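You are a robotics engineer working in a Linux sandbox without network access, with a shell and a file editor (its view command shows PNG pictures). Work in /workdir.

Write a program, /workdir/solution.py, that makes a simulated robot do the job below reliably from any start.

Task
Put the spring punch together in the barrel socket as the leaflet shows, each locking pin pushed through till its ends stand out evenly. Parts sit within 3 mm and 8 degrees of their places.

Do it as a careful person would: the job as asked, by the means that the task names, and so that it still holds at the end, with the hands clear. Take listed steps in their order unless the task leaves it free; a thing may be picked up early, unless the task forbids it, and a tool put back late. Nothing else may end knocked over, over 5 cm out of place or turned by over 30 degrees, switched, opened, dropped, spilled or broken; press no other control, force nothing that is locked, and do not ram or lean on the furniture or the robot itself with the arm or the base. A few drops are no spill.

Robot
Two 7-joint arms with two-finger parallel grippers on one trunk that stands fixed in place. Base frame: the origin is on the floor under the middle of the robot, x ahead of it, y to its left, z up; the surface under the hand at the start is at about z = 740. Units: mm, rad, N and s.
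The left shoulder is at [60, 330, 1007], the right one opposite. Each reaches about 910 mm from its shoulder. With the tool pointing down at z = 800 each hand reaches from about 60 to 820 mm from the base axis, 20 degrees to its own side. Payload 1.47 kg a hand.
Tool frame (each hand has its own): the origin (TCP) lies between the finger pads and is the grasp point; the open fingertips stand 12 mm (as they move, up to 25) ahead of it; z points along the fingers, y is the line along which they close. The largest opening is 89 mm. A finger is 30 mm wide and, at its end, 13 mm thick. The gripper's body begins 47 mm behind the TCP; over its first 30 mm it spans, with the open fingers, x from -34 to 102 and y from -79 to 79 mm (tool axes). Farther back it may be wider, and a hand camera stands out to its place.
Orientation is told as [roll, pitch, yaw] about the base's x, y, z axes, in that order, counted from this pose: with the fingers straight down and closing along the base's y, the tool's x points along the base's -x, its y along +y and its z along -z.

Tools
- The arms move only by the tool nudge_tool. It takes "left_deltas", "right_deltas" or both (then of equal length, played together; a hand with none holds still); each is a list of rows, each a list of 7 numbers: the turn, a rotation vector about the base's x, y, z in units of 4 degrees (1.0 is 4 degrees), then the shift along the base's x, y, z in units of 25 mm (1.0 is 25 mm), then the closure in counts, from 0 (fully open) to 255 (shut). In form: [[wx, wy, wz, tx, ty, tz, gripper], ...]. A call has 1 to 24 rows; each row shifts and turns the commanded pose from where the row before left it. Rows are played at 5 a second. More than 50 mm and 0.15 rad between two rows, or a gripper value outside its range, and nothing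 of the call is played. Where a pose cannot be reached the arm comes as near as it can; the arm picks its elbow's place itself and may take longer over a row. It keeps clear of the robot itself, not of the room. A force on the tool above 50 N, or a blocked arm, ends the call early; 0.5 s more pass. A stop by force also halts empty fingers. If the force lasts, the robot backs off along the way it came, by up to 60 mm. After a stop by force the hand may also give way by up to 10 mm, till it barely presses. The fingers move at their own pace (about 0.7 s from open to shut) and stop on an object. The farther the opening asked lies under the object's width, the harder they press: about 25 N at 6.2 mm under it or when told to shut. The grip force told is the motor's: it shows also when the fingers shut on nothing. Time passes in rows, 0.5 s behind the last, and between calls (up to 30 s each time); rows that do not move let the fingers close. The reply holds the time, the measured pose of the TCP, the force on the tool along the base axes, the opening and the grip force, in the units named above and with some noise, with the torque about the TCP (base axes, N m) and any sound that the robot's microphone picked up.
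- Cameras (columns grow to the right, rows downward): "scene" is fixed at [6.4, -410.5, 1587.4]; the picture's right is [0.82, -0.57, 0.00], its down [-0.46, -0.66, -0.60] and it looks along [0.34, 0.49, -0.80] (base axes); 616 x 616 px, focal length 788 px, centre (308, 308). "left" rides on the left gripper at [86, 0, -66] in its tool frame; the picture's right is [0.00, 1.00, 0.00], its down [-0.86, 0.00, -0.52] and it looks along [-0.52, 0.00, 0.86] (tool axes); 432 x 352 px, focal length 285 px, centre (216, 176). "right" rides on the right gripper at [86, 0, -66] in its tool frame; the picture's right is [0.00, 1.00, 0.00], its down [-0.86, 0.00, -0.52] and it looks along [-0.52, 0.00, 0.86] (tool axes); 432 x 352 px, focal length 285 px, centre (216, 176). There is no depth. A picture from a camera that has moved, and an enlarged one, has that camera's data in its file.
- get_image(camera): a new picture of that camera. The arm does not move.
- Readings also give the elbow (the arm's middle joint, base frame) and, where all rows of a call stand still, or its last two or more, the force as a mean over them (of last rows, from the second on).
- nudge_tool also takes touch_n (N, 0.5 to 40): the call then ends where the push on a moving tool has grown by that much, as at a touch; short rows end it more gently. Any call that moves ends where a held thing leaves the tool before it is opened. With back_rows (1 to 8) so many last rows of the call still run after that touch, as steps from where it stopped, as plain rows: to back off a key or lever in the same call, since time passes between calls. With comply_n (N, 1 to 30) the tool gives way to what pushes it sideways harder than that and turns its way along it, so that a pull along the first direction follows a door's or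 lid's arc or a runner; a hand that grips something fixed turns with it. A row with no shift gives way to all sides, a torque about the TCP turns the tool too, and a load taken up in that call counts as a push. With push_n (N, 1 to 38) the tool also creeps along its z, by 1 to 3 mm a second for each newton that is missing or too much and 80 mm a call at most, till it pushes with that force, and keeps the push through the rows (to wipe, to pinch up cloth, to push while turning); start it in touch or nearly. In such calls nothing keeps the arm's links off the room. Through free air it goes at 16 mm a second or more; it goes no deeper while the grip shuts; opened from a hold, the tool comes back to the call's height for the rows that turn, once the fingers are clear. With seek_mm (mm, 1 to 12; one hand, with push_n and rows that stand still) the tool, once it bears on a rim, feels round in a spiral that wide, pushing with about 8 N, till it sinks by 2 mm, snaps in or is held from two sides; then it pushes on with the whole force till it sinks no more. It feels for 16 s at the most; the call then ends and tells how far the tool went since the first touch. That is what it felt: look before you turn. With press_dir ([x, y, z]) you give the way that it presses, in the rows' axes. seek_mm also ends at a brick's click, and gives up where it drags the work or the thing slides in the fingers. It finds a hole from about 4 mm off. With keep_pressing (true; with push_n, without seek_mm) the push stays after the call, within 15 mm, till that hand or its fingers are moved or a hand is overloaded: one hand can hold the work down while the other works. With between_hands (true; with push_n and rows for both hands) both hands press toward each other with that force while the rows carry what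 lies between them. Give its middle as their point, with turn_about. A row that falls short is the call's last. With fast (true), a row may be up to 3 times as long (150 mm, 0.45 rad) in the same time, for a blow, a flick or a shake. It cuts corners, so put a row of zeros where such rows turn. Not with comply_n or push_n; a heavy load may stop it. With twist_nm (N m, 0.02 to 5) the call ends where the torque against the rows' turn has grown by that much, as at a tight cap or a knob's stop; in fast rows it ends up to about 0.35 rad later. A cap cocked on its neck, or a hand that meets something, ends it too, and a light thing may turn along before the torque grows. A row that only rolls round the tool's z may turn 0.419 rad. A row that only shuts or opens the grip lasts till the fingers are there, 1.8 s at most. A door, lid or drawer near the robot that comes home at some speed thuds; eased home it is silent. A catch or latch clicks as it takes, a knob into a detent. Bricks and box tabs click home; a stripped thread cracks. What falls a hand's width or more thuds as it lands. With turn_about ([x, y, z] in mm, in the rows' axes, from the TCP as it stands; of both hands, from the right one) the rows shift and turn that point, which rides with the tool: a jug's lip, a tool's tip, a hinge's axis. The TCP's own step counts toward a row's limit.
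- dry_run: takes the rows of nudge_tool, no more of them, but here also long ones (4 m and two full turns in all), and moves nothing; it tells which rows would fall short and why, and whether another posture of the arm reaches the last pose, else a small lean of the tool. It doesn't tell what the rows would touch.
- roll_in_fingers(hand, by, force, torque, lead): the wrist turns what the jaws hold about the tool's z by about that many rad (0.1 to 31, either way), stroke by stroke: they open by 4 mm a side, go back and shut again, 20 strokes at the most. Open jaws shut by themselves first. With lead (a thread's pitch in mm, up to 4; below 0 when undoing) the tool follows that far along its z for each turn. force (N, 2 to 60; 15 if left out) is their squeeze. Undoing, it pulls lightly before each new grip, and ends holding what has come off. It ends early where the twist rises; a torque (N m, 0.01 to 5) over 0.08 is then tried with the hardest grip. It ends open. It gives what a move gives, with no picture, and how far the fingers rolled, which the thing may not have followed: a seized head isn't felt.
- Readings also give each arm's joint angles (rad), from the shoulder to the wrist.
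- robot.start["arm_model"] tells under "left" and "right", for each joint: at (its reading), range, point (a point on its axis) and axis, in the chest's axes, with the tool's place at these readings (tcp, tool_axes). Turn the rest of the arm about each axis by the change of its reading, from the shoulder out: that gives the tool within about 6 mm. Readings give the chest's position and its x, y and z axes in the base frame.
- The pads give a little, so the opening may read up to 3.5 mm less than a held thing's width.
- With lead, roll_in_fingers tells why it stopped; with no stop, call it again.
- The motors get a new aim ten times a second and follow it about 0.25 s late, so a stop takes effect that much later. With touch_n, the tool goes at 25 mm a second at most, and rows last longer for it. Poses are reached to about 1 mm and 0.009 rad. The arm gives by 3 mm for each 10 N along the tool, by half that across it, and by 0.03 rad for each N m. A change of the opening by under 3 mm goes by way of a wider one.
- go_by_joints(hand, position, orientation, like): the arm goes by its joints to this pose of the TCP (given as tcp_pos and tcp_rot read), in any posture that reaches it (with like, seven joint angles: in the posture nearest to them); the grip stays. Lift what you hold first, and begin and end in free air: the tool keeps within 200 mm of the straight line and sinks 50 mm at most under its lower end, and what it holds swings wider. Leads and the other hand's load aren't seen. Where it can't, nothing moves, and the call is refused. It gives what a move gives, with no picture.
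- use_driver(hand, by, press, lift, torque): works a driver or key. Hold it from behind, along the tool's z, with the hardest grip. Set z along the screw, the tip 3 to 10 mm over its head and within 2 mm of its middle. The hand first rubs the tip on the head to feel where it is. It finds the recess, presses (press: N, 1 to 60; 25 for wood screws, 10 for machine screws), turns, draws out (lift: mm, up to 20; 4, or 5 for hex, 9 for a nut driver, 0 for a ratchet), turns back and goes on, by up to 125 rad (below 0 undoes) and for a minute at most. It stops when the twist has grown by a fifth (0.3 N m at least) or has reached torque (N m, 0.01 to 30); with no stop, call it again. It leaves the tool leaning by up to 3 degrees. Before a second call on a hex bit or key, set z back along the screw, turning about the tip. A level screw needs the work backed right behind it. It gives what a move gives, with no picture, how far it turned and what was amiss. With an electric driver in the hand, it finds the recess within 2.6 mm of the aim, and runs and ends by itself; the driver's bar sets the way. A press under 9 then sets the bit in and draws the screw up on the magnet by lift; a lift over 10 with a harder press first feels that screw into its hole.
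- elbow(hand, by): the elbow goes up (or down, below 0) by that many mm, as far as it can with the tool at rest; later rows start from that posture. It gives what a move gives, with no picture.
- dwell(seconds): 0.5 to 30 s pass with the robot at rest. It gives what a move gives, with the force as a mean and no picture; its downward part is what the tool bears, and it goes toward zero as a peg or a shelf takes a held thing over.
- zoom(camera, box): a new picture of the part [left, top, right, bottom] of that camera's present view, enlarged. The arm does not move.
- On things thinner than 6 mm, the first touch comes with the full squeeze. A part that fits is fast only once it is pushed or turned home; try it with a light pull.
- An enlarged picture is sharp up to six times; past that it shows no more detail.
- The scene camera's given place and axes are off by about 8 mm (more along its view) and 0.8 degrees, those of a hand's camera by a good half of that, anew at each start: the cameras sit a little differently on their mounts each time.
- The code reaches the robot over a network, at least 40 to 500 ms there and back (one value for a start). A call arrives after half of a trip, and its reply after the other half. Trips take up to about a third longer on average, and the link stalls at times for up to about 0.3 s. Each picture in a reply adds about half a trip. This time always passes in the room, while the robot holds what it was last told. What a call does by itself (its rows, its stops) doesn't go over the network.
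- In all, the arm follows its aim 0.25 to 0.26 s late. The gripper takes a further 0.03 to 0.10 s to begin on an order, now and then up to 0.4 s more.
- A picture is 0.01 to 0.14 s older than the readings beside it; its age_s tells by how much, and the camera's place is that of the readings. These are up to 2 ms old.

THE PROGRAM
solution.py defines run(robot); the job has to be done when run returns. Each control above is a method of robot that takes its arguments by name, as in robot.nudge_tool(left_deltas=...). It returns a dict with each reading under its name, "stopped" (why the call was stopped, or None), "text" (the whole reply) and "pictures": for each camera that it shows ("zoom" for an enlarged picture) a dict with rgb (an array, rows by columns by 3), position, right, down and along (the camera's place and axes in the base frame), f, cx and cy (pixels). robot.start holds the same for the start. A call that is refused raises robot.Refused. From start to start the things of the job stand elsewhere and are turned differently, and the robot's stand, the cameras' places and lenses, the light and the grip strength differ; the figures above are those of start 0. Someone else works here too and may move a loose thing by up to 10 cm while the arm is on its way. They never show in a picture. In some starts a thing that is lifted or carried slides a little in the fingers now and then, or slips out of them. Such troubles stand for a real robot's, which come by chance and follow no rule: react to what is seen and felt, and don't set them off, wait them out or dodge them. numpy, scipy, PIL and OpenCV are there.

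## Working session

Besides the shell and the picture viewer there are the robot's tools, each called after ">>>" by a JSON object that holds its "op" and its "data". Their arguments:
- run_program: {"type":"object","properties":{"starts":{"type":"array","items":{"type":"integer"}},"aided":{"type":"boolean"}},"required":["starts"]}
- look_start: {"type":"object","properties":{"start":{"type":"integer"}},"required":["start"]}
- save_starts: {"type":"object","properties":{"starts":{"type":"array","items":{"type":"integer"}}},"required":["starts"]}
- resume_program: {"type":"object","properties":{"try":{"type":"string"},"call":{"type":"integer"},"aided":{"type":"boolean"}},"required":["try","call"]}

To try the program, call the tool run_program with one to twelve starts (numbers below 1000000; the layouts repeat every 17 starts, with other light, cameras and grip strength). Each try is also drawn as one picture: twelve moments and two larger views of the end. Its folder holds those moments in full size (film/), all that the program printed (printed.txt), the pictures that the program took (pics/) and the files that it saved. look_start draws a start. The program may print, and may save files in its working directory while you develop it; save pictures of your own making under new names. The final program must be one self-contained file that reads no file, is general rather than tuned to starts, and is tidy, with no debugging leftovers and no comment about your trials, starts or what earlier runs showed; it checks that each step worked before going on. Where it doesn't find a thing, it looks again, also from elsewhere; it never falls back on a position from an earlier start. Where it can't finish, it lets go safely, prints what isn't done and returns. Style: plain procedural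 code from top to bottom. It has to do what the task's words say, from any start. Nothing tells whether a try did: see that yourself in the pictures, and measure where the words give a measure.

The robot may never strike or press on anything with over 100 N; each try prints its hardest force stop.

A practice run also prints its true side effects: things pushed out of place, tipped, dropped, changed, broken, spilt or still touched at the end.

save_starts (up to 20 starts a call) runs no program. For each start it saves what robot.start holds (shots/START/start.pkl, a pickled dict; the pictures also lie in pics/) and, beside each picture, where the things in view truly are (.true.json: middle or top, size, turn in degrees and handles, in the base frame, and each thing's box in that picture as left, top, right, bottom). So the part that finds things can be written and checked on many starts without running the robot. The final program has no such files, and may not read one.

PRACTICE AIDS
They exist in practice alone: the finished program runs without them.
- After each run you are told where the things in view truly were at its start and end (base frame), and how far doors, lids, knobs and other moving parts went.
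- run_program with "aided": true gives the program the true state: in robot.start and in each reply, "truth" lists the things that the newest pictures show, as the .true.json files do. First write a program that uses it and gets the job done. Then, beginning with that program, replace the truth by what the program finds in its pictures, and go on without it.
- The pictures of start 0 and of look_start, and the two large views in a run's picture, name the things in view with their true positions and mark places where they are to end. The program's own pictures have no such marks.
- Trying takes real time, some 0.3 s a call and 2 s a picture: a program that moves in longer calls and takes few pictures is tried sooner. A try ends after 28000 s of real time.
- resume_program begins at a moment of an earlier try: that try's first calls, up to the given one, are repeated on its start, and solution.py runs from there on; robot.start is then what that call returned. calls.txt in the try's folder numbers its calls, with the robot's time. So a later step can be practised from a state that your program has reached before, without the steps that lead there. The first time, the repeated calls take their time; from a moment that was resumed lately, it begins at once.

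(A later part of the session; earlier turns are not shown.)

>>> {"op": "run_program", "data": {"starts": [255,256,257,258,259,260,261,262,263,264,267,269]}}

```text
start 255: the program ran to its end; ended at 1003 s after 614 calls; force stops 0; side effects: none; picture: runs/035_start255/film.png
truly, at the start (base frame, mm): drilled barrel middle [449.0, 73.0, 782.0], turned -78.0 degrees; return spring middle [374.0, 162.0, 768.0], turned -88.0 degrees; pointed plunger middle [375.0, 104.0, 816.0], turned -88.0 degrees; locking pin middle [241.0, -180.0, 743.0], turned -90.0 degrees; outer spring middle [423.0, -129.0, 759.0], turned 65.0 degrees; brass collar middle [254.0, 58.0, 744.0], turned -128.0 degrees; locking pin middle [238.0, -117.0, 743.0], turned 158.0 degrees; plunger stand middle [374.0, 164.0, 765.0], turned -88.0 degrees; pin rest middle [327.0, -160.0, 752.0], turned -90.0 degrees; leaflet middle [653.0, -10.0, 873.0], turned -99.0 degrees
truly, at the end (base frame, mm): drilled barrel middle [317.0, -10.0, 792.0], turned -90.0 degrees; pointed plunger middle [317.0, -10.0, 828.0], turned -91.0 degrees; locking pin middle [317.0, -10.0, 885.0], turned -91.0 degrees; outer spring middle [317.0, -10.0, 854.0], turned 65.0 degrees; brass collar middle [317.0, -10.0, 877.0], turned -129.0 degrees; locking pin middle [317.0, -10.0, 822.0], turned -91.0 degrees; scrap tray middle [442.0, -550.0, 754.0], turned -90.0 degrees; leaflet middle [641.0, -750.0, 873.0], turned -90.0 degrees
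Setback: the outer spring is not where it seemed to be
The punch is assembled.

start 256: the program ran to its end; ended at 859 s after 573 calls; force stops 0; side effects: none; picture: runs/035_start256/film.png
truly, at the start (base frame, mm): drilled barrel middle [412.0, 240.0, 782.0], turned -179.0 degrees; return spring middle [283.0, 102.0, 768.0], turned -69.0 degrees; pointed plunger middle [304.0, 48.0, 816.0], turned -69.0 degrees; locking pin middle [385.0, -199.0, 743.0], turned 111.0 degrees; outer spring middle [346.0, -37.0, 759.0], turned 70.0 degrees; brass collar middle [320.0, -193.0, 744.0], turned 68.0 degrees; locking pin middle [249.0, -62.0, 743.0], turned -32.0 degrees; plunger stand middle [282.0, 104.0, 765.0], turned -69.0 degrees; leaflet middle [615.0, -118.0, 873.0], turned -98.0 degrees; pin rest middle [327.0, -260.0, 752.0], turned -90.0 degrees
truly, at the end (base frame, mm): drilled barrel middle [317.0, -110.0, 792.0], turned 89.0 degrees; return spring middle [317.0, -110.0, 778.0], turned -67.0 degrees; pointed plunger middle [317.0, -110.0, 828.0], turned -90.0 degrees; locking pin middle [317.0, -110.0, 885.0], turned 92.0 degrees; outer spring middle [317.0, -110.0, 854.0], turned 68.0 degrees; brass collar middle [317.0, -110.0, 877.0], turned 67.0 degrees; locking pin middle [317.0, -109.0, 822.0], turned -91.0 degrees; scrap tray middle [442.0, -650.0, 754.0], turned -90.0 degrees
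The punch is assembled.

start 257: the program ran to its end; ended at 1680 s after 856 calls; force stops 0; side effects: none; picture: runs/035_start257/film.png
truly, at the start (base frame, mm): drilled barrel middle [216.0, -134.0, 753.0], turned -91.0 degrees; return spring middle [386.0, 91.0, 768.0], turned -127.0 degrees; pointed plunger middle [351.0, 45.0, 816.0], turned -127.0 degrees; locking pin middle [477.0, -115.0, 743.0], turned 112.0 degrees; outer spring middle [426.0, -90.0, 759.0], turned -4.0 degrees; brass collar middle [481.0, -128.0, 747.0], turned 143.0 degrees; locking pin middle [262.0, 38.0, 743.0], turned -5.0 degrees; leaflet middle [633.0, -68.0, 873.0], turned -84.0 degrees; plunger stand middle [387.0, 92.0, 765.0], turned -127.0 degrees; pin rest middle [327.0, -260.0, 752.0], turned -90.0 degrees
truly, at the end (base frame, mm): drilled barrel middle [317.0, -110.0, 792.0], turned -88.0 degrees; pointed plunger middle [317.0, -110.0, 828.0], turned -89.0 degrees; locking pin middle [317.0, -110.0, 885.0], turned 90.0 degrees; outer spring middle [317.0, -110.0, 854.0], turned -4.0 degrees; brass collar middle [317.0, -110.0, 877.0], turned 158.0 degrees; locking pin middle [317.0, -109.0, 822.0], turned 90.0 degrees; scrap tray middle [442.0, -650.0, 754.0], turned -90.0 degrees
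Setback: the pin is no longer where it was
The punch is assembled.

start 258: the program ran to its end; ended at 930 s after 594 calls; force stops 0; side effects: none; picture: runs/035_start258/film.png
truly, at the start (base frame, mm): drilled barrel middle [482.0, 63.0, 782.0], turned -71.0 degrees; return spring middle [394.0, 41.0, 768.0], turned -82.0 degrees; pointed plunger middle [402.0, -16.0, 816.0], turned -82.0 degrees; locking pin middle [277.0, -370.0, 743.0], turned 80.0 degrees; outer spring middle [375.0, -154.0, 759.0], turned -125.0 degrees; brass collar middle [243.0, 43.0, 744.0], turned 90.0 degrees; locking pin middle [248.0, -55.0, 743.0], turned -101.0 degrees; plunger stand middle [394.0, 43.0, 765.0], turned -82.0 degrees; pin rest middle [327.0, -260.0, 752.0], turned -90.0 degrees; leaflet middle [608.0, -210.0, 873.0], turned -82.0 degrees
truly, at the end (base frame, mm): drilled barrel middle [317.0, -110.0, 792.0], turned -90.0 degrees; return spring middle [317.0, -109.0, 778.0], turned -90.0 degrees; pointed plunger middle [317.0, -110.0, 828.0], turned -89.0 degrees; locking pin middle [317.0, -110.0, 885.0], turned -91.0 degrees; outer spring middle [318.0, -110.0, 854.0], turned -125.0 degrees; brass collar middle [317.0, -110.0, 877.0], turned 89.0 degrees; locking pin middle [317.0, -110.0, 822.0], turned -90.0 degrees; scrap tray middle [442.0, -650.0, 754.0], turned -90.0 degrees
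The punch is assembled.

start 259: the program ran to its end; ended at 1259 s after 818 calls; force stops 0; side effects: none; picture: runs/035_start259/film.png
truly, at the start (base frame, mm): drilled barrel middle [247.0, -54.0, 782.0], turned -76.0 degrees; return spring middle [280.0, 147.0, 768.0], turned -80.0 degrees; pointed plunger middle [290.0, 90.0, 816.0], turned -80.0 degrees; locking pin middle [280.0, -280.0, 743.0], turned -154.0 degrees; outer spring middle [461.0, 262.0, 759.0], turned 112.0 degrees; brass collar middle [229.0, -135.0, 744.0], turned 99.0 degrees; locking pin middle [224.0, -162.0, 743.0], turned 151.0 degrees; leaflet middle [506.0, -61.0, 873.0], turned -89.0 degrees; plunger stand middle [280.0, 149.0, 765.0], turned -80.0 degrees; pin rest middle [327.0, -160.0, 752.0], turned -90.0 degrees
truly, at the end (base frame, mm): drilled barrel middle [317.0, -10.0, 792.0], turned 88.0 degrees; pointed plunger middle [317.0, -10.0, 828.0], turned -90.0 degrees; locking pin middle [317.0, -10.0, 885.0], turned 90.0 degrees; outer spring middle [316.0, -10.0, 854.0], turned 111.0 degrees; brass collar middle [317.0, -10.0, 877.0], turned 100.0 degrees; locking pin middle [317.0, -10.0, 822.0], turned -91.0 degrees; scrap tray middle [442.0, -550.0, 754.0], turned -90.0 degrees; leaflet middle [641.0, -750.0, 873.0], turned -90.0 degrees
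Setback: the barrel slipped out of the fingers
Setback: the pin slipped out of the fingers
The punch is assembled.

start 260: the program ran to its end; ended at 1021 s after 664 calls; force stops 0; side effects: none; picture: runs/035_start260/film.png
truly, at the start (base frame, mm): drilled barrel middle [271.0, 49.0, 782.0], turned 78.0 degrees; return spring middle [429.0, 77.0, 768.0], turned -110.0 degrees; pointed plunger middle [409.0, 22.0, 816.0], turned -110.0 degrees; outer spring middle [315.0, 20.0, 759.0], turned -83.0 degrees; brass collar middle [295.0, -28.0, 744.0], turned -14.0 degrees; locking pin middle [250.0, -91.0, 743.0], turned -34.0 degrees; plunger stand middle [430.0, 79.0, 765.0], turned -110.0 degrees; pin rest middle [327.0, -260.0, 752.0], turned -90.0 degrees; leaflet middle [654.0, -77.0, 873.0], turned -103.0 degrees
truly, at the end (base frame, mm): drilled barrel middle [317.0, -110.0, 792.0], turned 87.0 degrees; return spring middle [317.0, -111.0, 778.0], turned -120.0 degrees; pointed plunger middle [317.0, -110.0, 828.0], turned -91.0 degrees; locking pin middle [317.0, -110.0, 885.0], turned 90.0 degrees; outer spring middle [317.0, -110.0, 854.0], turned -83.0 degrees; brass collar middle [317.0, -110.0, 877.0], turned -15.0 degrees; locking pin middle [317.0, -108.0, 822.0], turned 89.0 degrees; scrap tray middle [442.0, -650.0, 754.0], turned -90.0 degrees
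Setback: the pin is not where it seemed to be
The punch is assembled.

start 261: the program ran to its end; ended at 1400 s after 827 calls; force stops 0; side effects: none; picture: runs/035_start261/film.png
truly, at the start (base frame, mm): drilled barrel middle [288.0, 93.0, 782.0], turned 26.0 degrees; pointed plunger middle [346.0, 157.0, 816.0], turned -99.0 degrees; outer spring middle [429.0, 160.0, 759.0], turned -172.0 degrees; brass collar middle [226.0, -63.0, 744.0], turned -71.0 degrees; locking pin middle [396.0, -78.0, 743.0], turned 44.0 degrees; leaflet middle [558.0, -109.0, 873.0], turned -86.0 degrees; pin rest middle [327.0, -160.0, 752.0], turned -90.0 degrees; plunger stand middle [354.0, 216.0, 765.0], turned -99.0 degrees
truly, at the end (base frame, mm): drilled barrel middle [317.0, -10.0, 792.0], turned 91.0 degrees; pointed plunger middle [317.0, -10.0, 828.0], turned -91.0 degrees; locking pin middle [317.0, -9.0, 885.0], turned -91.0 degrees; outer spring middle [317.0, -10.0, 854.0], turned -172.0 degrees; brass collar middle [317.0, -10.0, 877.0], turned -72.0 degrees; locking pin middle [317.0, -9.0, 822.0], turned 89.0 degrees; scrap tray middle [442.0, -550.0, 754.0], turned -90.0 degrees; leaflet middle [641.0, -750.0, 873.0], turned -90.0 degrees
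Setback: the barrel slipped out of the fingers
Setback: the pin slipped out of the fingers
The punch is assembled.

start 262: the program ran to its end; ended at 1011 s after 670 calls; force stops 0; side effects: none; picture: runs/035_start262/film.png
truly, at the start (base frame, mm): drilled barrel middle [226.0, 98.0, 782.0], turned -25.0 degrees; return spring middle [366.0, 164.0, 768.0], turned -76.0 degrees; pointed plunger middle [380.0, 108.0, 816.0], turned -76.0 degrees; locking pin middle [393.0, -68.0, 743.0], turned -170.0 degrees; outer spring middle [237.0, -114.0, 759.0], turned -57.0 degrees; brass collar middle [452.0, 174.0, 744.0], turned 122.0 degrees; locking pin middle [389.0, 43.0, 743.0], turned -20.0 degrees; leaflet middle [564.0, -175.0, 873.0], turned -93.0 degrees; pin rest middle [327.0, -210.0, 752.0], turned -90.0 degrees; plunger stand middle [365.0, 166.0, 765.0], turned -76.0 degrees
truly, at the end (base frame, mm): drilled barrel middle [317.0, -60.0, 792.0], turned -89.0 degrees; pointed plunger middle [317.0, -60.0, 828.0], turned -91.0 degrees; locking pin middle [317.0, -60.0, 885.0], turned -91.0 degrees; outer spring middle [317.0, -60.0, 854.0], turned -57.0 degrees; brass collar middle [317.0, -60.0, 877.0], turned 126.0 degrees; locking pin middle [317.0, -60.0, 822.0], turned 90.0 degrees; scrap tray middle [442.0, -600.0, 754.0], turned -90.0 degrees
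Setback: the collar slipped out of the fingers
The punch is assembled.

start 263: the program ran to its end; ended at 1883 s after 1142 calls; force stops 0; side effects: none; picture: runs/035_start263/film.png
truly, at the start (base frame, mm): drilled barrel middle [501.0, 97.0, 782.0], turned -69.0 degrees; return spring middle [362.0, 110.0, 768.0], turned -91.0 degrees; pointed plunger middle [361.0, 52.0, 816.0], turned -91.0 degrees; locking pin middle [279.0, 74.0, 743.0], turned -112.0 degrees; outer spring middle [374.0, -181.0, 759.0], turned 3.0 degrees; brass collar middle [320.0, -189.0, 744.0], turned -18.0 degrees; locking pin middle [233.0, -101.0, 743.0], turned -30.0 degrees; leaflet middle [611.0, -239.0, 873.0], turned -82.0 degrees; pin rest middle [327.0, -260.0, 752.0], turned -90.0 degrees; plunger stand middle [362.0, 112.0, 765.0], turned -91.0 degrees
truly, at the end (base frame, mm): drilled barrel middle [317.0, -110.0, 792.0], turned -90.0 degrees; pointed plunger middle [317.0, -110.0, 828.0], turned -91.0 degrees; locking pin middle [317.0, -109.0, 822.0], turned 89.0 degrees; outer spring middle [317.0, -110.0, 854.0], turned 15.0 degrees; brass collar middle [317.0, -110.0, 877.0], turned -17.0 degrees; locking pin middle [317.0, -109.0, 885.0], turned -91.0 degrees; scrap tray middle [442.0, -650.0, 754.0], turned -90.0 degrees
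Setback: the fingers came down on something at the pin
Setback: the pin slipped out of the fingers
Setback: the pin slipped out of the fingers
Setback: the pin slipped out of the fingers
Setback: the pin is no longer where it was
Setback: the pin slipped out of the fingers
The punch is assembled.

start 264: the program ran to its end; ended at 1164 s after 722 calls; force stops 0; side effects: none; picture: runs/035_start264/film.png
truly, at the start (base frame, mm): drilled barrel middle [267.0, 147.0, 782.0], turned 180.0 degrees; return spring middle [342.0, 40.0, 768.0], turned -91.0 degrees; pointed plunger middle [341.0, -18.0, 816.0], turned -91.0 degrees; locking pin middle [411.0, -304.0, 743.0], turned 141.0 degrees; outer spring middle [450.0, 36.0, 759.0], turned 124.0 degrees; brass collar middle [255.0, -8.0, 744.0], turned 26.0 degrees; locking pin middle [222.0, -155.0, 743.0], turned 140.0 degrees; leaflet middle [615.0, -23.0, 873.0], turned -91.0 degrees; plunger stand middle [342.0, 42.0, 765.0], turned -91.0 degrees; pin rest middle [327.0, -260.0, 752.0], turned -90.0 degrees
truly, at the end (base frame, mm): drilled barrel middle [317.0, -110.0, 792.0], turned 87.0 degrees; return spring middle [317.0, -111.0, 778.0], turned -93.0 degrees; pointed plunger middle [317.0, -110.0, 828.0], turned -91.0 degrees; locking pin middle [317.0, -110.0, 885.0], turned 89.0 degrees; outer spring middle [316.0, -110.0, 854.0], turned 124.0 degrees; brass collar middle [317.0, -109.0, 877.0], turned 25.0 degrees; locking pin middle [317.0, -111.0, 822.0], turned 89.0 degrees; scrap tray middle [442.0, -650.0, 754.0], turned -90.0 degrees
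Setback: the barrel slipped out of the fingers
The punch is assembled.

start 267: the program ran to its end; ended at 1018 s after 617 calls; force stops 0; side effects: none; picture: runs/035_start267/film.png
truly, at the start (base frame, mm): drilled barrel middle [447.0, -49.0, 782.0], turned 171.0 degrees; return spring middle [390.0, 124.0, 768.0], turned -119.0 degrees; pointed plunger middle [361.0, 73.0, 816.0], turned -119.0 degrees; locking pin middle [425.0, -245.0, 743.0], turned -1.0 degrees; outer spring middle [244.0, 130.0, 759.0], turned 151.0 degrees; brass collar middle [427.0, -161.0, 744.0], turned -44.0 degrees; locking pin middle [260.0, -74.0, 743.0], turned -115.0 degrees; leaflet middle [589.0, 86.0, 873.0], turned -87.0 degrees; plunger stand middle [391.0, 126.0, 765.0], turned -119.0 degrees; pin rest middle [327.0, -160.0, 752.0], turned -90.0 degrees
truly, at the end (base frame, mm): drilled barrel middle [317.0, -10.0, 792.0], turned 89.0 degrees; return spring middle [317.0, -9.0, 778.0], turned -121.0 degrees; pointed plunger middle [317.0, -10.0, 828.0], turned -91.0 degrees; locking pin middle [317.0, -9.0, 822.0], turned 89.0 degrees; outer spring middle [317.0, -10.0, 854.0], turned 151.0 degrees; brass collar middle [317.0, -10.0, 877.0], turned -45.0 degrees; locking pin middle [317.0, -9.0, 885.0], turned -90.0 degrees; scrap tray middle [442.0, -550.0, 754.0], turned -90.0 degrees; leaflet middle [641.0, -750.0, 873.0], turned -90.0 degrees
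The punch is assembled.

start 269: the program ran to its end; ended at 1621 s after 860 calls; force stops 0; side effects: none; picture: runs/035_start269/film.png
truly, at the start (base frame, mm): drilled barrel middle [498.0, 96.0, 782.0], turned 28.0 degrees; return spring middle [672.0, 177.0, 768.0], turned -108.0 degrees; pointed plunger middle [654.0, 122.0, 816.0], turned -108.0 degrees; locking pin middle [549.0, 165.0, 743.0], turned -139.0 degrees; outer spring middle [495.0, 44.0, 759.0], turned -85.0 degrees; brass collar middle [620.0, 4.0, 744.0], turned 35.0 degrees; locking pin middle [683.0, -79.0, 743.0], turned -5.0 degrees; pin rest middle [577.0, -110.0, 752.0], turned -90.0 degrees; plunger stand middle [673.0, 179.0, 765.0], turned -108.0 degrees
truly, at the end (base frame, mm): drilled barrel middle [567.0, 39.0, 792.0], turned 91.0 degrees; pointed plunger middle [567.0, 39.0, 828.0], turned -91.0 degrees; locking pin middle [567.0, 40.0, 822.0], turned -90.0 degrees; outer spring middle [566.0, 39.0, 854.0], turned -84.0 degrees; brass collar middle [566.0, 39.0, 877.0], turned 49.0 degrees; locking pin middle [566.0, 39.0, 885.0], turned 90.0 degrees
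Setback: the barrel slipped out of the fingers
Setback: the barrel's cross hole is not to be seen
Setback: the plunger slipped out of the fingers
The punch is assembled.
```

View /workdir/runs/035_start263/film.png

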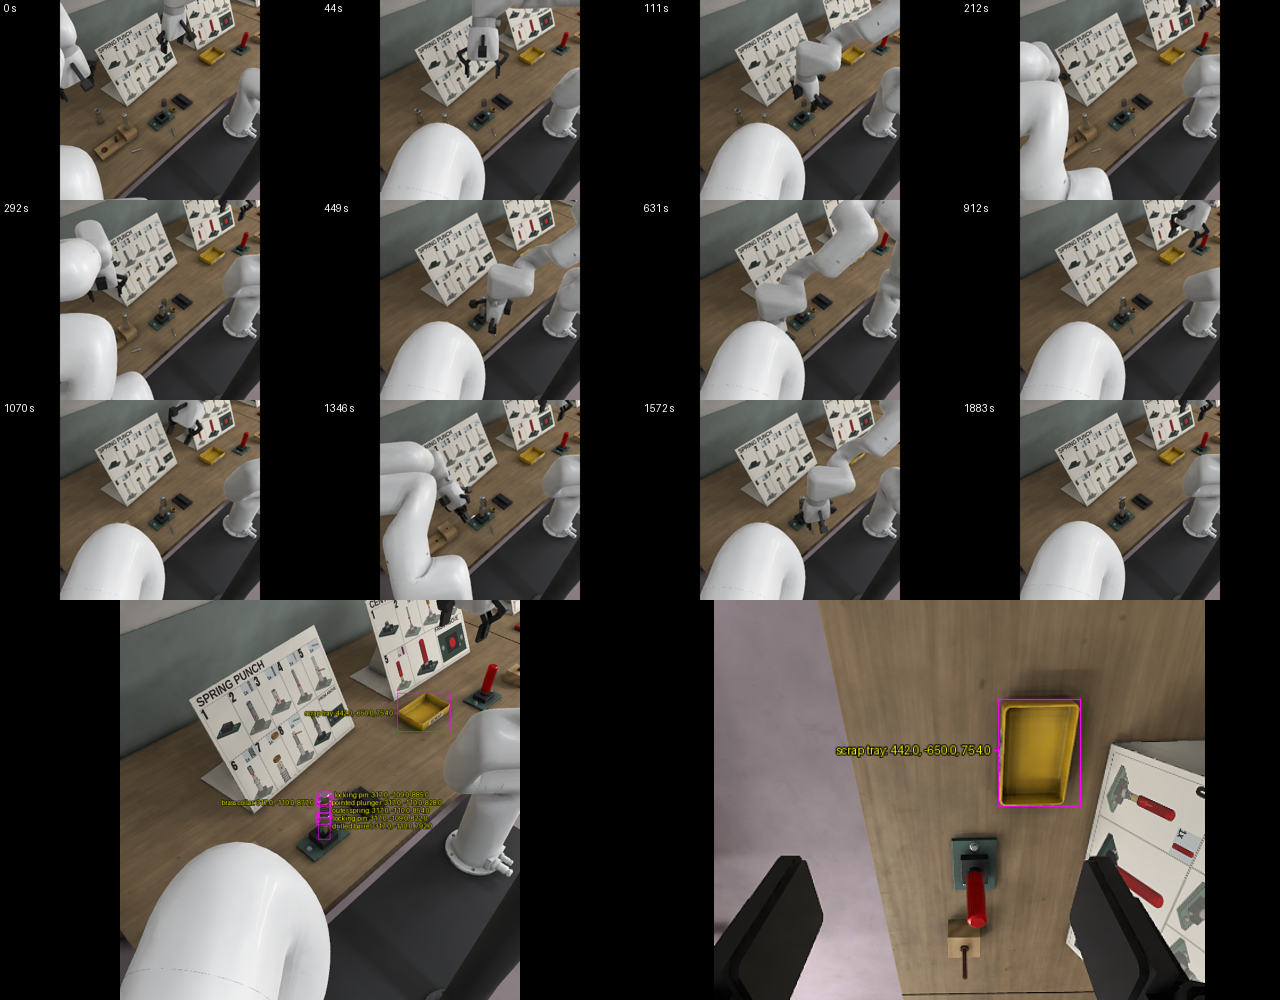

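```bash
cd /workdir; cp solution.py /workdir/dev/solution_035.py; cp -r src /tmp/src_035; ls runs/035_start263 | head -20; ls runs/035_start263/pics | wc -l; head -c 1500 runs/035_start263/calls.txt; grep -n -i "left the\|slip\|stopp" runs/035_start263/calls.txt | head -30
```

```text
calls.txt
film
film.png
pics
printed.txt
solution.py
422
1 1.6 s dwell
2 2.5 s nudge_tool
3 5.0 s go_by_joints
4 6.1 s nudge_tool
5 9.4 s go_by_joints
6 10.7 s go_by_joints
7 12.4 s nudge_tool
8 13.5 s dwell
9 13.7 s get_image
10 15.2 s nudge_tool
11 16.4 s dwell
12 16.5 s get_image
13 18.1 s nudge_tool
14 19.2 s dwell
15 19.3 s get_image
16 21.5 s nudge_tool
17 22.6 s dwell
18 22.8 s get_image
19 24.3 s nudge_tool
20 25.5 s dwell
21 25.6 s get_image
22 27.2 s nudge_tool
23 28.3 s dwell
24 28.5 s get_image
25 30.3 s nudge_tool
26 31.9 s go_by_joints
27 33.3 s go_by_joints
28 34.9 s nudge_tool
29 36.1 s dwell
30 36.2 s get_image
31 37.8 s nudge_tool
32 38.9 s dwell
33 39.2 s get_image
34 40.8 s nudge_tool
35 41.9 s dwell
36 42.0 s get_image
37 44.2 s nudge_tool
38 45.3 s dwell
39 45.5 s get_image
40 47.0 s nudge_tool
41 48.1 s dwell
42 48.3 s get_image
43 50.0 s nudge_tool
44 51.1 s dwell
45 51.3 s get_image
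46 83.7 s nudge_tool
47 84.9 s dwell
48 85.0 s zoom
49 87.2 s nudge_tool
50 88.4 s dwell
51 88.5 s zoom
52 90.8 s nudge_tool
53 91.9 s dwell
54 92.1 s zoom
55 93.5 s nudge_tool
56 94.6 s dwell
57 94.8 s zoom
58 98.1 s nudge_tool
59 101.4 s go_by_joints
60 103.2 s nudge_tool
61 104.4 s dwell
62 104.5 s zoom
63 106.2 s nudge_tool
64 107.4 s dwell
65 107.5 s zoom
66 111.0 s nudge_tool
67 112.1 s dwell
68 112.2 s zoom
69 115.0 s nudge_tool
70 120.8 s go_by_joints
71 124.4 s go_by_joints
72 126.3 s nudge_tool
73 127.4 s dwell
74 127.5 s zoom
75 130.5 s nudge_tool
76 131.6 s dwell
77 131.8 s zoom
78 134.0 s nudge_tool
79 135.1 s dwell
```

```bash
cd /workdir; ls runs/035_start263/pics | grep png | tr '\n' ' '; echo; sed -n '380,1142p' runs/035_start263/calls.txt | awk '{printf "%s:%s:%s ", $1,$2,substr($4,1,2)}' | fold -w 220 | head -60
```

```text
000_left.png 000_right.png 000_scene.png 011_left.png 015_left.png 018_left.png 022_left.png 025_left.png 029_left.png 036_right.png 040_right.png 043_right.png 047_right.png 050_right.png 054_right.png 058_zoom.png 061_zoom.png 065_zoom.png 068_zoom.png 075_zoom.png 078_zoom.png 082_zoom.png 090_zoom.png 093_zoom.png 097_zoom.png 1002_zoom.png 1005_zoom.png 100_zoom.png 1015_zoom.png 1039_zoom.png 103_zoom.png 1043_zoom.png 1047_zoom.png 1057_zoom.png 107_zoom.png 1082_zoom.png 1086_zoom.png 1093_left.png 1096_left.png 1099_left.png 1102_left.png 1105_left.png 1108_left.png 110_zoom.png 1114_right.png 1117_right.png 1120_right.png 1123_right.png 1127_right.png 1130_right.png 1133_zoom.png 1136_zoom.png 1139_zoom.png 1149_zoom.png 114_zoom.png 1189_zoom.png 1193_zoom.png 1197_zoom.png 119_zoom.png 1201_zoom.png 122_zoom.png 126_zoom.png 136_zoom.png 146_zoom.png 149_zoom.png 156_zoom.png 181_zoom.png 184_zoom.png 187_zoom.png 191_zoom.png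 194_zoom.png 197_zoom.png 201_zoom.png 210_zoom.png 248_zoom.png 251_zoom.png 255_zoom.png 258_zoom.png 269_zoom.png 280_zoom.png 283_zoom.png 290_zoom.png 316_zoom.png 319_zoom.png 322_zoom.png 326_zoom.png 329_zoom.png 332_zoom.png 335_zoom.png 338_zoom.png 341_zoom.png 354_zoom.png 369_zoom.png 373_zoom.png 381_left.png 384_left.png 387_left.png 390_left.png 393_left.png 396_left.png 403_right.png 406_right.png 409_right.png 412_right.png 415_right.png 418_right.png 422_zoom.png 427_zoom.png 431_zoom.png 434_zoom.png 438_zoom.png 441_zoom.png 451_zoom.png 471_zoom.png 475_zoom.png 483_left.png 486_left.png 489_left.png 492_left.png 495_left.png 498_left.png 504_right.png 507_right.png 510_right.png 514_right.png 517_right.png 520_right.png 526_zoom.png 529_zoom.png 532_zoom.png 535_zoom.png 538_zoom.png 541_zoom.png 551_zoom.png 573_zoom.png 577_zoom.png 584_left.png 587_left.png 590_left.png 593_left.png 596_left.png 599_left.png 605_right.png 608_right.png 611_right.png 614_right.png 617_right.png 621_right.png 626_zoom.png 629_zoom.png 633_zoom.png 636_zoom.png 639_zoom.png 642_zoom.png 652_zoom.png 670_zoom.png 674_zoom.png 681_left.png 684_left.png 687_left.png 690_left.png 693_left.png 696_left.png 702_right.png 706_right.png 709_right.png 712_right.png 715_right.png 718_right.png 723_zoom.png 727_zoom.png 731_zoom.png 734_zoom.png 737_zoom.png 740_zoom.png 749_zoom.png 757_zoom.png 762_zoom.png 768_left.png 771_left.png 774_left.png 777_left.png 780_left.png 783_left.png 789_right.png 792_right.png 795_right.png 798_right.png 801_right.png 804_right.png 810_zoom.png 813_zoom.png 816_zoom.png 819_zoom.png 822_zoom.png 825_zoom.png 837_zoom.png 890_zoom.png 894_zoom.png 897_zoom.png 900_zoom.png 903_zoom.png 916_zoom.png 945_zoom.png 948_zoom.png 951_zoom.png 954_zoom.png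 958_zoom.png 961_zoom.png 970_zoom.png 999_zoom.png 
380:600.1:dw 381:600.3:zo 382:602.7:nu 383:606.5:go 384:609.0:nu 385:610.2:dw 386:610.3:zo 387:616.3:nu 388:620.0:nu 389:621.1:dw 390:621.3:zo 391:626.4:nu 392:627.5:dw 393:627.7:zo 394:630.3:nu 395:631.4:dw 396:631.6:zo
 397:634.2:nu 398:635.3:dw 399:635.5:zo 400:638.0:nu 401:640.1:nu 402:643.4:go 403:647.4:go 404:649.5:nu 405:650.6:dw 406:651.7:nu 407:652.8:dw 408:654.0:dw 409:654.1:zo 410:655.5:nu 411:656.7:dw 412:657.5:nu 413:658.7:d
w 414:659.5:nu 415:660.7:dw 416:662.0:nu 417:663.9:nu 418:665.3:nu 419:666.5:nu 420:670.6:nu 421:672.3:dw 422:673.5:nu 423:675.4:nu 424:678.5:go 425:681.0:go 426:682.4:nu 427:683.6:dw 428:683.7:zo 429:689.4:nu 430:690.4:
nu 431:691.5:dw 432:691.7:zo 433:694.5:nu 434:698.3:go 435:700.6:go 436:702.3:nu 437:704.7:nu 438:705.9:dw 439:706.0:ge 440:708.3:nu 441:709.5:dw 442:709.6:ge 443:711.2:nu 444:712.3:dw 445:712.5:ge 446:714.2:nu 447:715.4
:dw 448:715.5:ge 449:718.6:nu 450:719.7:dw 451:719.8:ge 452:721.4:nu 453:722.6:dw 454:722.7:ge 455:724.5:nu 456:726.6:go 457:727.9:go 458:729.6:nu 459:730.8:dw 460:730.9:ge 461:732.5:nu 462:733.6:dw 463:733.8:ge 464:735.
4:nu 465:736.5:dw 466:736.7:ge 467:739.0:nu 468:740.1:dw 469:740.3:ge 470:741.9:nu 471:743.0:dw 472:743.1:ge 473:745.4:nu 474:746.6:dw 475:746.7:ge 476:778.5:nu 477:782.6:go 478:784.5:nu 479:785.7:dw 480:785.9:zo 481:789
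.1:nu 482:790.3:dw 483:790.4:zo 484:794.0:nu 485:795.1:dw 486:795.2:zo 487:798.8:nu 488:800.0:dw 489:800.1:zo 490:804.5:nu 491:805.6:dw 492:805.8:zo 493:808.4:nu 494:809.6:dw 495:809.7:zo 496:811.5:nu 497:813.4:nu 498:81
5.5:go 499:817.6:nu 500:818.8:dw 501:819.8:nu 502:821.0:dw 503:822.2:dw 504:822.3:zo 505:823.7:nu 506:824.9:dw 507:825.7:nu 508:826.9:dw 509:827.7:nu 510:828.9:dw 511:829.7:nu 512:830.8:dw 513:832.1:nu 514:833.7:nu 515:8
35.0:nu 516:836.2:nu 517:839.5:nu 518:841.1:dw 519:842.4:nu 520:843.8:nu 521:847.0:go 522:849.5:go 523:851.0:nu 524:852.6:nu 525:853.8:dw 526:853.9:zo 527:859.6:nu 528:860.4:nu 529:861.6:dw 530:861.9:zo 531:864.5:nu 532:
868.4:go 533:870.5:go 534:872.9:nu 535:874.1:dw 536:874.2:ge 537:875.8:nu 538:876.9:dw 539:877.1:ge 540:878.7:nu 541:879.8:dw 542:879.9:ge 543:882.2:nu 544:883.4:dw 545:883.6:ge 546:885.9:nu 547:887.0:dw 548:887.2:ge 549
:888.8:nu 550:889.9:dw 551:890.0:ge 552:891.8:nu 553:893.4:go 554:894.5:go 555:896.2:nu 556:897.4:dw 557:897.5:ge 558:899.1:nu 559:900.2:dw 560:900.4:ge 561:902.0:nu 562:903.1:dw 563:903.2:ge 564:905.6:nu 565:906.7:dw 56
6:906.9:ge 567:908.4:nu 568:909.6:dw 569:909.7:ge 570:912.0:nu 571:913.2:dw 572:913.3:ge 573:942.0:nu 574:945.5:go 575:948.2:nu 576:949.3:dw 577:949.5:zo 578:952.8:nu 579:953.9:dw 580:954.1:zo 581:959.5:nu 582:960.6:dw 5
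83:960.8:zo 584:964.0:nu 585:965.2:dw 586:965.3:zo 587:968.0:nu 588:969.1:dw 589:969.3:zo 590:971.9:nu 591:973.0:dw 592:973.2:zo 593:975.0:nu 594:977.1:nu 595:979.4:go 596:985.1:go 597:987.2:nu 598:988.4:dw 599:989.4:nu 
600:990.5:dw 601:991.7:dw 602:991.8:zo 603:993.2:nu 604:994.4:dw 605:995.2:nu 606:996.4:dw 607:997.7:nu 608:999.6:nu 609:1000.8:nu 610:1002.1:nu 611:1005.2:nu 612:1006.9:dw 613:1008.1:nu 614:1010.0:nu 615:1015.4:go 616:1
017.9:go 617:1019.4:nu 618:1020.5:dw 619:1020.6:zo 620:1026.3:nu 621:1027.2:nu 622:1028.3:dw 623:1028.5:zo 624:1031.3:nu 625:1035.2:go 626:1037.4:go 627:1039.2:nu 628:1041.6:nu 629:1042.7:dw 630:1042.9:ge 631:1044.5:nu 6
32:1045.6:dw 633:1045.8:ge 634:1047.3:nu 635:1048.5:dw 636:1048.6:ge 637:1050.8:nu 638:1052.0:dw 639:1052.1:ge 640:1053.7:nu 641:1054.8:dw 642:1055.0:ge 643:1056.5:nu 644:1057.7:dw 645:1057.8:ge 646:1059.6:nu 647:1061.3:
go 648:1063.1:go 649:1065.5:nu 650:1066.7:dw 651:1066.8:ge 652:1068.4:nu 653:1069.5:dw 654:1069.7:ge 655:1071.3:nu 656:1072.4:dw 657:1072.5:ge 658:1074.8:nu 659:1075.9:dw 660:1076.0:ge 661:1077.7:nu 662:1078.9:dw 663:107
9.0:ge 664:1081.3:nu 665:1082.5:dw 666:1082.6:ge 667:1112.7:nu 668:1117.6:go 669:1119.5:nu 670:1120.7:dw 671:1120.8:zo 672:1126.7:nu 673:1127.8:dw 674:1128.0:zo 675:1134.0:nu 676:1137.7:nu 677:1138.8:dw 678:1138.9:zo 679
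:1142.4:nu 680:1143.5:dw 681:1143.7:zo 682:1148.0:nu 683:1149.1:dw 684:1149.2:zo 685:1151.9:nu 686:1153.0:dw 687:1153.2:zo 688:1155.2:nu 689:1157.0:nu 690:1158.8:go 691:1161.0:nu 692:1162.2:dw 693:1163.2:nu 694:1164.4:dw
 695:1165.5:dw 696:1165.7:zo 697:1167.5:dw 698:1170.3:nu 699:1173.4:go 700:1176.0:go 701:1177.4:nu 702:1178.9:nu 703:1180.0:dw 704:1180.2:zo 705:1185.9:nu 706:1186.7:nu 707:1187.8:dw 708:1188.0:zo 709:1190.7:nu 710:1194.
6:go 711:1196.9:go 712:1198.7:nu 713:1199.8:dw 714:1200.0:ge 715:1201.6:nu 716:1202.7:dw 717:1202.8:ge 718:1204.4:nu 719:1205.5:dw 720:1205.7:ge 721:1207.4:nu 722:1208.6:dw 723:1208.7:ge 724:1211.0:nu 725:1212.1:dw 726:1
212.2:ge 727:1214.5:nu 728:1215.7:dw 729:1215.8:ge 730:1217.6:nu 731:1219.5:go 732:1221.5:go 733:1224.0:nu 734:1225.1:dw 735:1225.2:ge 736:1226.8:nu 737:1228.0:dw 738:1228.1:ge 739:1229.7:nu 740:1230.8:dw 741:1231.0:ge 7
42:1233.2:nu 743:1234.3:dw 744:1234.4:ge 745:1236.7:nu 746:1237.9:dw 747:1238.0:ge 748:1240.2:nu 749:1241.3:dw 750:1241.5:ge 751:1273.2:nu 752:1276.4:go 753:1279.0:nu 754:1280.2:dw 755:1280.3:zo 756:1284.6:nu 757:1285.7:
dw 758:1285.9:zo 759:1288.5:nu 760:1289.7:dw 761:1289.8:zo 762:1294.3:nu 763:1295.5:dw 764:1295.6:zo 765:1298.2:nu 766:1299.4:dw 767:1299.5:zo 768:1302.1:nu 769:1303.3:dw 770:1303.4:zo 771:1305.3:nu 772:1307.2:nu 773:130
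9.8:go 774:1315.5:go 775:1317.5:nu 776:1318.7:dw 777:1319.7:nu 778:1320.8:dw 779:1322.4:nu 780:1323.6:dw 781:1324.7:dw 782:1324.9:zo 783:1326.3:nu 784:1327.5:dw 785:1328.3:nu 786:1329.5:dw 787:1330.3:nu 788:1331.5:dw 789
:1332.3:nu 790:1333.5:dw 791:1334.8:nu 792:1336.4:nu 793:1337.7:nu 794:1339.0:nu 795:1345.5:nu 796:1346.6:nu 797:1347.7:dw 798:1348.8:dw 799:1349.7:nu 800:1350.8:dw 801:1352.1:nu 802:1353.2:dw 803:1354.1:nu 804:1355.2:dw
 805:1356.1:nu 806:1357.2:dw 807:1358.0:nu 808:1359.2:dw 809:1360.0:nu 810:1361.2:dw 811:1362.0:nu 812:1363.4:nu 813:1364.7:nu 814:1366.3:nu 815:1367.7:nu 816:1369.2:nu 817:1370.6:nu 818:1372.0:nu 819:1373.1:nu 820:1374.
3:nu 821:1375.6:nu 822:1376.7:dw 823:1377.5:nu 824:1378.7:dw 825:1379.9:nu 826:1381.3:nu 827:1382.6:nu 828:1383.9:nu 829:1385.1:nu 830:1386.2:nu 831:1390.8:nu 832:1392.4:nu 833:1393.6:dw 834:1393.7:zo 835:1399.4:nu 836:1
400.3:nu 837:1401.4:dw 838:1401.5:zo 839:1404.4:nu 840:1405.6:dw 841:1405.7:zo 842:1410.0:nu 843:1411.2:dw 844:1411.3:zo 845:1414.0:nu 846:1415.1:dw 847:1415.2:zo 848:1418.8:nu 849:1420.8:nu 850:1424.7:go 851:1428.5:go 8
52:1430.5:nu 853:1431.7:dw 854:1432.7:nu 855:1433.8:dw 856:1434.7:nu 857:1435.8:dw 858:1437.0:dw 859:1437.1:zo 860:1439.0:nu 861:1440.2:dw 862:1441.4:nu 863:1442.7:nu 864:1443.9:nu 865:1445.1:nu 866:1446.4:nu 867:1447.6:
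nu 868:1450.9:nu 869:1452.1:dw 870:1452.9:nu 871:1454.0:dw 872:1455.2:dw 873:1456.4:nu 874:1457.8:nu 875:1458.9:dw 876:1460.2:nu 877:1461.0:nu 878:1462.2:nu 879:1463.9:nu 880:1465.3:nu 881:1467.0:nu 882:1468.5:nu 883:146
9.7:nu 884:1471.8:nu 885:1473.5:nu 886:1475.3:nu 887:1476.4:dw 888:1476.6:zo 889:1479.2:nu 890:1480.3:dw 891:1480.5:zo 892:1483.1:nu 893:1484.2:dw 894:1484.4:zo 895:1488.9:nu 896:1490.1:dw 897:1490.2:zo 898:1493.5:nu 899
:1494.7:dw 900:1494.8:zo 901:1500.7:nu 902:1501.8:dw 903:1501.9:zo 904:1505.7:nu 905:1507.7:nu 906:1509.8:go 907:1512.0:nu 908:1513.2:dw 909:1514.2:nu 910:1515.4:dw 911:1516.5:dw 912:1516.7:zo 913:1519.2:dw 914:1520.0:nu
 915:1521.2:dw 916:1522.0:nu 917:1523.2:dw 918:1524.6:nu 919:1526.1:nu 920:1527.3:nu 921:1528.5:nu 922:1531.7:nu 923:1532.8:dw 924:1533.7:nu 925:1534.8:dw 926:1536.0:dw 927:1537.2:nu 928:1538.4:nu 929:1539.6:dw 930:1540.
8:nu 931:1541.8:nu 932:1543.1:nu 933:1544.3:nu 934:1545.6:nu 935:1547.2:nu 936:1548.4:nu 937:1550.3:nu 938:1554.5:nu 939:1555.9:nu 940:1557.1:dw 941:1557.2:zo 942:1559.8:nu 943:1561.0:dw 944:1561.1:zo 945:1563.8:nu 946:1
564.9:dw 947:1565.1:zo 948:1567.3:nu 949:1568.6:nu 950:1570.0:go 951:1572.2:nu 952:1573.4:dw 953:1574.4:nu 954:1575.5:dw 955:1576.7:dw 956:1576.8:zo 957:1578.5:nu 958:1579.6:dw 959:1580.4:nu 960:1581.6:dw 961:1582.4:nu 9
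62:1583.5:dw 963:1584.8:nu 964:1586.4:nu 965:1587.7:nu 966:1588.9:nu 967:1595.0:nu 968:1596.1:dw 969:1596.9:nu 970:1598.1:dw 971:1598.9:nu 972:1600.1:dw 973:1601.9:nu 974:1604.1:nu 975:1605.3:nu 976:1606.8:nu 977:1609.8:
nu 978:1611.4:nu 979:1612.6:dw 980:1612.8:zo 981:1619.0:nu 982:1624.1:nu 983:1625.2:dw 984:1625.3:zo 985:1631.5:nu 986:1635.1:nu 987:1636.3:dw 988:1636.4:zo 989:1638.3:nu 990:1640.4:nu 991:1642.7:go 992:1646.0:go 993:164
8.1:nu 994:1649.2:dw 995:1650.3:nu 996:1651.4:dw 997:1652.6:dw 998:1652.7:zo 999:1654.1:nu 1000:1655.3:dw 1001:1656.1:nu 1002:1657.2:dw 1003:1658.1:nu 1004:1659.2:dw 1005:1660.0:nu 1006:1661.2:dw 1007:1662.0:nu 1008:1663
.2:dw 1009:1664.0:nu 1010:1665.3:nu 1011:1667.2:nu 1012:1668.4:nu 1013:1669.7:nu 1014:1672.5:nu 1015:1674.1:dw 1016:1675.4:nu 1017:1677.5:nu 1018:1680.5:go 1019:1682.9:go 1020:1684.2:nu 1021:1685.3:dw 1022:1685.5:zo 1023
:1691.2:nu 1024:1692.0:nu 1025:1693.1:dw 1026:1693.3:zo 1027:1695.8:nu 1028:1699.7:go 1029:1701.8:go 1030:1704.3:nu 1031:1705.9:nu 1032:1707.1:dw 1033:1707.2:ge 1034:1708.8:nu 1035:1710.0:dw 1036:1710.1:ge 1037:1712.4:nu
 1038:1713.6:dw 1039:1713.7:ge 1040:1716.6:nu 1041:1717.8:dw 1042:1717.9:ge 1043:1719.5:nu 1044:1720.7:dw 1045:1720.8:ge 1046:1722.4:nu 1047:1723.5:dw 1048:1723.7:ge 1049:1725.5:nu 1050:1727.1:go 1051:1728.2:go 1052:1729
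.9:nu 1053:1731.0:dw 1054:1731.2:ge 1055:1732.8:nu 1056:1733.9:dw 1057:1734.0:ge 1058:1735.6:nu 1059:1736.8:dw 1060:1736.9:ge 1061:1739.1:nu 1062:1740.2:dw 1063:1740.4:ge 1064:1742.0:nu 1065:1743.1:dw 1066:1743.2:ge 1067
:1744.8:nu 1068:1745.9:dw 1069:1746.1:ge 1070:1768.5:nu 1071:1769.7:dw 1072:1769.8:zo 1073:1772.4:nu 1074:1773.6:dw 1075:1773.7:zo 1076:1776.4:nu 1077:1777.5:dw 1078:1777.7:zo 1079:1779.5:nu 1080:1781.4:nu 1081:1783.7:go
 1082:1787.4:go 1083:1789.5:nu 1084:1790.7:dw 1085:1791.7:nu 1086:1792.9:dw 1087:1794.0:dw 1088:1794.2:zo 1089:1795.6:nu 1090:1796.7:dw 1091:1797.5:nu 1092:1798.7:dw 1093:1800.0:nu 1094:1801.6:nu 1095:1802.9:nu 1096:1804
.1:nu 1097:1809.0:nu 1098:1810.1:dw 1099:1811.2:dw 1100:1812.3:nu 1101:1813.5:dw 1102:1814.7:nu 1103:1815.9:dw 1104:1816.7:nu 1105:1817.8:dw 1106:1818.7:nu 1107:1820.0:dw 1108:1821.4:nu 1109:1822.7:nu 1110:1824.4:nu 1111
:1825.8:nu 1112:1827.7:nu 1113:1829.1:nu 1114:1830.5:nu 1115:1831.9:nu 1116:1833.2:nu 1117:1834.3:dw 1118:1835.7:nu 1119:1837.0:nu 1120:1838.2:nu 1121:1839.6:nu 1122:1840.9:nu 1123:1841.9:nu 1124:1845.9:nu 1125:1847.6:nu
 1126:1848.7:dw 1127:1848.8:zo 1128:1854.5:nu 1129:1855.3:nu 1130:1856.5:dw 1131:1856.6:zo 1132:1863.5:nu 1133:1864.3:nu 1134:1865.5:dw 1135:1865.6:zo 1136:1871.3:nu 1137:1872.1:nu 1138:1873.3:dw 1139:1873.4:zo 1140:1876
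.2:dw 1141:1878.5:nu 1142:1882.9:go 
```

```bash
cd /workdir; for d in runs/02[4-9]_* runs/03*; do if [ -f $d/printed.txt ]; then s=$(grep -h -i "slipped\|left the tool\|no longer in" $d/printed.txt | sed 's/Setback: the //; s/ slipped out of the fingers//' | tr '\n' ','); r=$(tail -1 $d/printed.txt | cut -c1-40); [ -n "$s" ] && echo "$d | $s | $r"; fi; done; ls -d runs/02[4-9]_* runs/03* | wc -l; df -h /workdir | tail -1
```

```text
runs/025_start190 | plunger, | The punch is assembled.
runs/025_start195 | pin, | The punch is assembled.
runs/025_start199 | outer spring, | The punch is assembled.
runs/032_start218 | collar, | The punch is assembled.
runs/033_start225 | barrel, | The punch is assembled.
runs/033_start226 | collar, | The punch is assembled.
runs/034_start239 | plunger, | The punch is assembled.
runs/034_start240 | barrel,return spring, | Not done: fit the return spring (leaflet
runs/035_start259 | barrel,pin, | The punch is assembled.
runs/035_start261 | barrel,pin, | The punch is assembled.
runs/035_start262 | collar, | The punch is assembled.
runs/035_start263 | pin,pin,pin,pin, | The punch is assembled.
runs/035_start264 | barrel, | The punch is assembled.
runs/035_start269 | barrel,plunger, | The punch is assembled.
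60
/dev/vda        252G  6.2G   75G   8% /
```

```bash
cd /workdir; cat dev/tight.py dev/tight2.py dev/where.py dev/show.py dev/exam.py; cat py both.sh; ls dev
```

```text
"""tight.py run:call:kind ... : what the planner would do in a recorded state"""
from surveys import *
for spec in sys.argv[1:]:
    run,n,kind=spec.split(':'); run=glob.glob('/workdir/runs/'+run)[-1]
    g=program(*ALL); cell=g['cell']; cell.failed_grips=[]
    vars(cell).update(pickle.load(open(f'{run}/cell_{int(n):03d}.pkl','rb'))); cell.inland=np.full(g['PLAN_SIZE'],100.); cell.attempt=1
    cell.reading={h+'_joint angles':g['posture_for'](h,g['parking_place'](h),g['tool_axes'](g['SIDE'][h]*1.6)) for h in g['HANDS']}
    parts=[p for p in cell.loose if p.kind==kind]; t=time.time()
    print('##',spec,parts[0].middle,parts[0].axis)
    for name,goals in (('fit',g['goals_for'](kind,g['SEATED'][kind])),('move',None)):
        r=g['choose_grip'](parts,g['HANDS'],goals)
        if r: h=g['in_tool'](r.way,r.place,r.axes); print('  ',name,r.hand,h.middle,h.axis,'room %.1f'%g['grip_room'](r.hand,r.part,r.place,r.axes))
        else: print('  ',name,None)
    for hand,place,axes,way,c in sorted(g['shoves'](parts[0]),key=lambda o:o[-1]):
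        room=min(g['grip_room'](hand,parts[0],place+s*way,axes,[0]) for s in np.linspace(0,1,7))
        if room>.5: print('   shove',hand,place,axes[:,2],way,'room %.1f'%room); break
    else: print('   no shove')
    print('   %.1fs'%(time.time()-t))
from surveys import *
cases=[('033_start236',924,(512,-301),0),('033_start236',924,(501,-158),0),('033_start236',924,(515,-158),8),('033_start224',821,(482,-91),15),('033_start224',821,(470,-27),15),('033_start224',821,(495,-91),15)]
for run,n,xy,yaw in cases[int(sys.argv[1])::2]:
    run='/workdir/runs/'+run; kind='outer spring'
    g=program(*ALL); cell=g['cell']; cell.failed_grips=[]
    vars(cell).update(pickle.load(open(f'{run}/cell_{int(n):03d}.pkl','rb'))); cell.inland=np.full(g['PLAN_SIZE'],100.); cell.attempt=1
    cell.reading={h+'_joint angles':g['posture_for'](h,g['parking_place'](h),g['tool_axes'](g['SIDE'][h]*1.6)) for h in g['HANDS']}
    parts=[p for p in cell.loose if p.kind==kind]; t=time.time()
    parts[0].middle=np.array([*xy,752.]); parts[0].axis=g['heading'](np.radians(yaw-90))
    o='## %s %s gap %.0f'%(run[-3:],xy,g['gap'](g['part_points'](parts[0]),cell.fixtures['leaflet']))
    for name,goals in (('fit',g['goals_for'](kind,g['SEATED'][kind])),('move',None)):
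        r=g['choose_grip'](parts,g['HANDS'],goals)
        if r: h=g['in_tool'](r.way,r.place,r.axes); o+=' | %s %s %s %s z%s room %.1f'%(name,r.hand,h.middle.round(1),h.axis.round(2),r.axes[:,2].round(2),g['grip_room'](r.hand,r.part,r.place,r.axes))
        else: o+=' | %s None'%name
    if not r:
        o+=str([g['free_run'](parts[0],s*parts[0].axis) for s in (1,-1)])
        for hand,place,axes,way,c in sorted(g['shoves'](parts[0]),key=lambda o:o[-1]):
            room=min(g['grip_room'](hand,parts[0],place+s*way,axes,[0]) for s in np.linspace(0,1,7))
            if room>.5: o+=' shove %s %s room %.1f'%(hand,way.round(),room); break
        else: o+=' no shove'
    print(o,'%.1fs'%(time.time()-t))
"""where.py kind run firstview... : crops of the overview pictures round the true place of a part"""
from off import *
g=program(*'a_head b_motion c_cam d_fit d_stock'.split())
kind=sys.argv[1]; ims=[]
for spec in sys.argv[2:]:
    run,n=spec.split(':'); n=int(n); run=glob.glob('/workdir/runs/*start'+run)[-1]
    V=[v for v in views(run,'overview') if n-12<int(os.path.basename(v.file)[1:4])<=n]
    T=[t for t in truths(V) if NAMES.get(t['name'])==kind]
    print(spec,[(t['centre'],t['tilt'],t['yaw']) for t in T])
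    if not T: continue
    c=np.array(T[0]['centre'],float)
    V=sorted(V,key=lambda v:np.linalg.norm(g['project'](v,c)-v.centre))[:8:2]
    for v in V:
        p=g['project'](v,c); im=cv2.getRectSubPix(v.rgb,(110,110),tuple(map(float,p)))
        im=cv2.resize(im,None,fx=4,fy=4,interpolation=cv2.INTER_CUBIC); cv2.putText(im,spec,(3,14),0,.5,(255,255,0),1); ims.append(im)
sheet(ims,4,'/workdir/pics/where.png')
"""show.py out cols scale gamma pkl..."""
import sys,pickle,cv2,numpy as np
from PIL import Image, ImageDraw
out=sys.argv[1]; cols=int(sys.argv[2]); sc=float(sys.argv[3]); g=float(sys.argv[4]); fs=sys.argv[5:]
ims=[]
for f in fs:
    d=pickle.load(open(f,'rb')); im=d['rgb'] if d['rgb'].ndim==3 else cv2.imdecode(d['rgb'],1)
    im=((im/255.)**g*255).astype(np.uint8)
    i=Image.fromarray(im); i=i.resize((int(i.width*sc),int(i.height*sc)),Image.LANCZOS)
    ImageDraw.Draw(i).text((3,3),f.split('/')[-2][4:]+' '+f.split('/')[-1][:-4],fill=(255,255,0)); ims.append(i)
w=max(i.width for i in ims); h=max(i.height for i in ims)
W=Image.new('RGB',(w*cols,h*((len(ims)+cols-1)//cols)))
for k,i in enumerate(ims): W.paste(i,((k%cols)*w,(k//cols)*h))
W.save(out); print(W.size)
"""replay examine() on recorded close views of parts that lie or lean: ./py dev/exam.py 0|1 runs"""
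from surveys import *
for run in sorted(sum([glob.glob('/workdir/runs/'+r) for r in sys.argv[2:]],[]))[int(sys.argv[1])::2]:
    g=program(*ALL); cell=g['cell']
    fs=sorted(glob.glob(run+'/v???_examine.pkl')); groups=[]
    for f in fs:
        v=load(f); v.n=int(os.path.basename(f)[1:4])
        if groups and groups[-1][-1].n==v.n-1 and np.allclose(groups[-1][-1].target,v.target) and len(groups[-1])<3: groups[-1].append(v)
        else: groups.append([v])
    for V in groups:
        P=[Record(**p) for p in V[0].loose]; part=min(P,key=lambda p:np.linalg.norm(g['aim_at'](p)[0]-V[0].target))
        if g['stands'](part) or part.kind=='pin': continue
        tr=truths(V); e0,t=versus(part,tr)
        if t is None or np.linalg.norm(e0)>30: continue
        last=max(n for n,c in surveys(run) if n<V[0].n); O=setup(g,run,last)
        for v in O: v.place,v.axes=g['camera_pose'](v,cell.mount[v.hand]); g['develop'](v)
        g['find_bench'](O); g['find_fixtures'](O)
        for v in V: g['develop'](v)
        g['close_views']=lambda p:V; part.examined=False
        try: g['examine'](part); r=''
        except g['Setback'] as e: r=str(e)
        print('c',run[-3:],V[0].n,part.kind,e0.round(1),'->',versus(part,tr)[0].round(1),'tilt %.0f/%s'%(np.degrees(np.arccos(abs(part.axis[2]))),t['tilt']),'%.2f'%g['seen'](part,V),r,flush=True)
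#!/bin/bash
OMP_NUM_THREADS=1 OPENBLAS_NUM_THREADS=1 PYTHONPATH=$PYTHONPATH:/workdir/dev timeout ${T:-560} python3 "$@"
#!/bin/bash
s=$1; shift
./py $s 0 "$@" > /tmp/o0.txt 2>&1 & ./py $s 1 "$@" > /tmp/o1.txt 2>&1; wait; cat /tmp/o0.txt /tmp/o1.txt | sort -k2,2
base.py
bm.py
bmc.py
bore.py
borel.py
cal1.py
cals.pkl
cals.py
cands.py
cands2.py
cands3.py
coilmap.py
e1.py
e10.py
e2.py
e3.py
e4.py
e5.py
e6.py
e7.py
e8.py
e9.py
ed.py
elb.py
exam.py
exam2.py
exam3.py
fake.py
grid.py
hy.py
hy2.py
lay.py
lying.py
lying2.py
lys.pkl
lys.py
mont.py
off.py
rec.py
res.py
sag.py
show.py
solution_035.py
standfit.py
stock.py
surveys.py
tall.py
tight.py
tight2.py
vis0.py
where.py
wire.py
```

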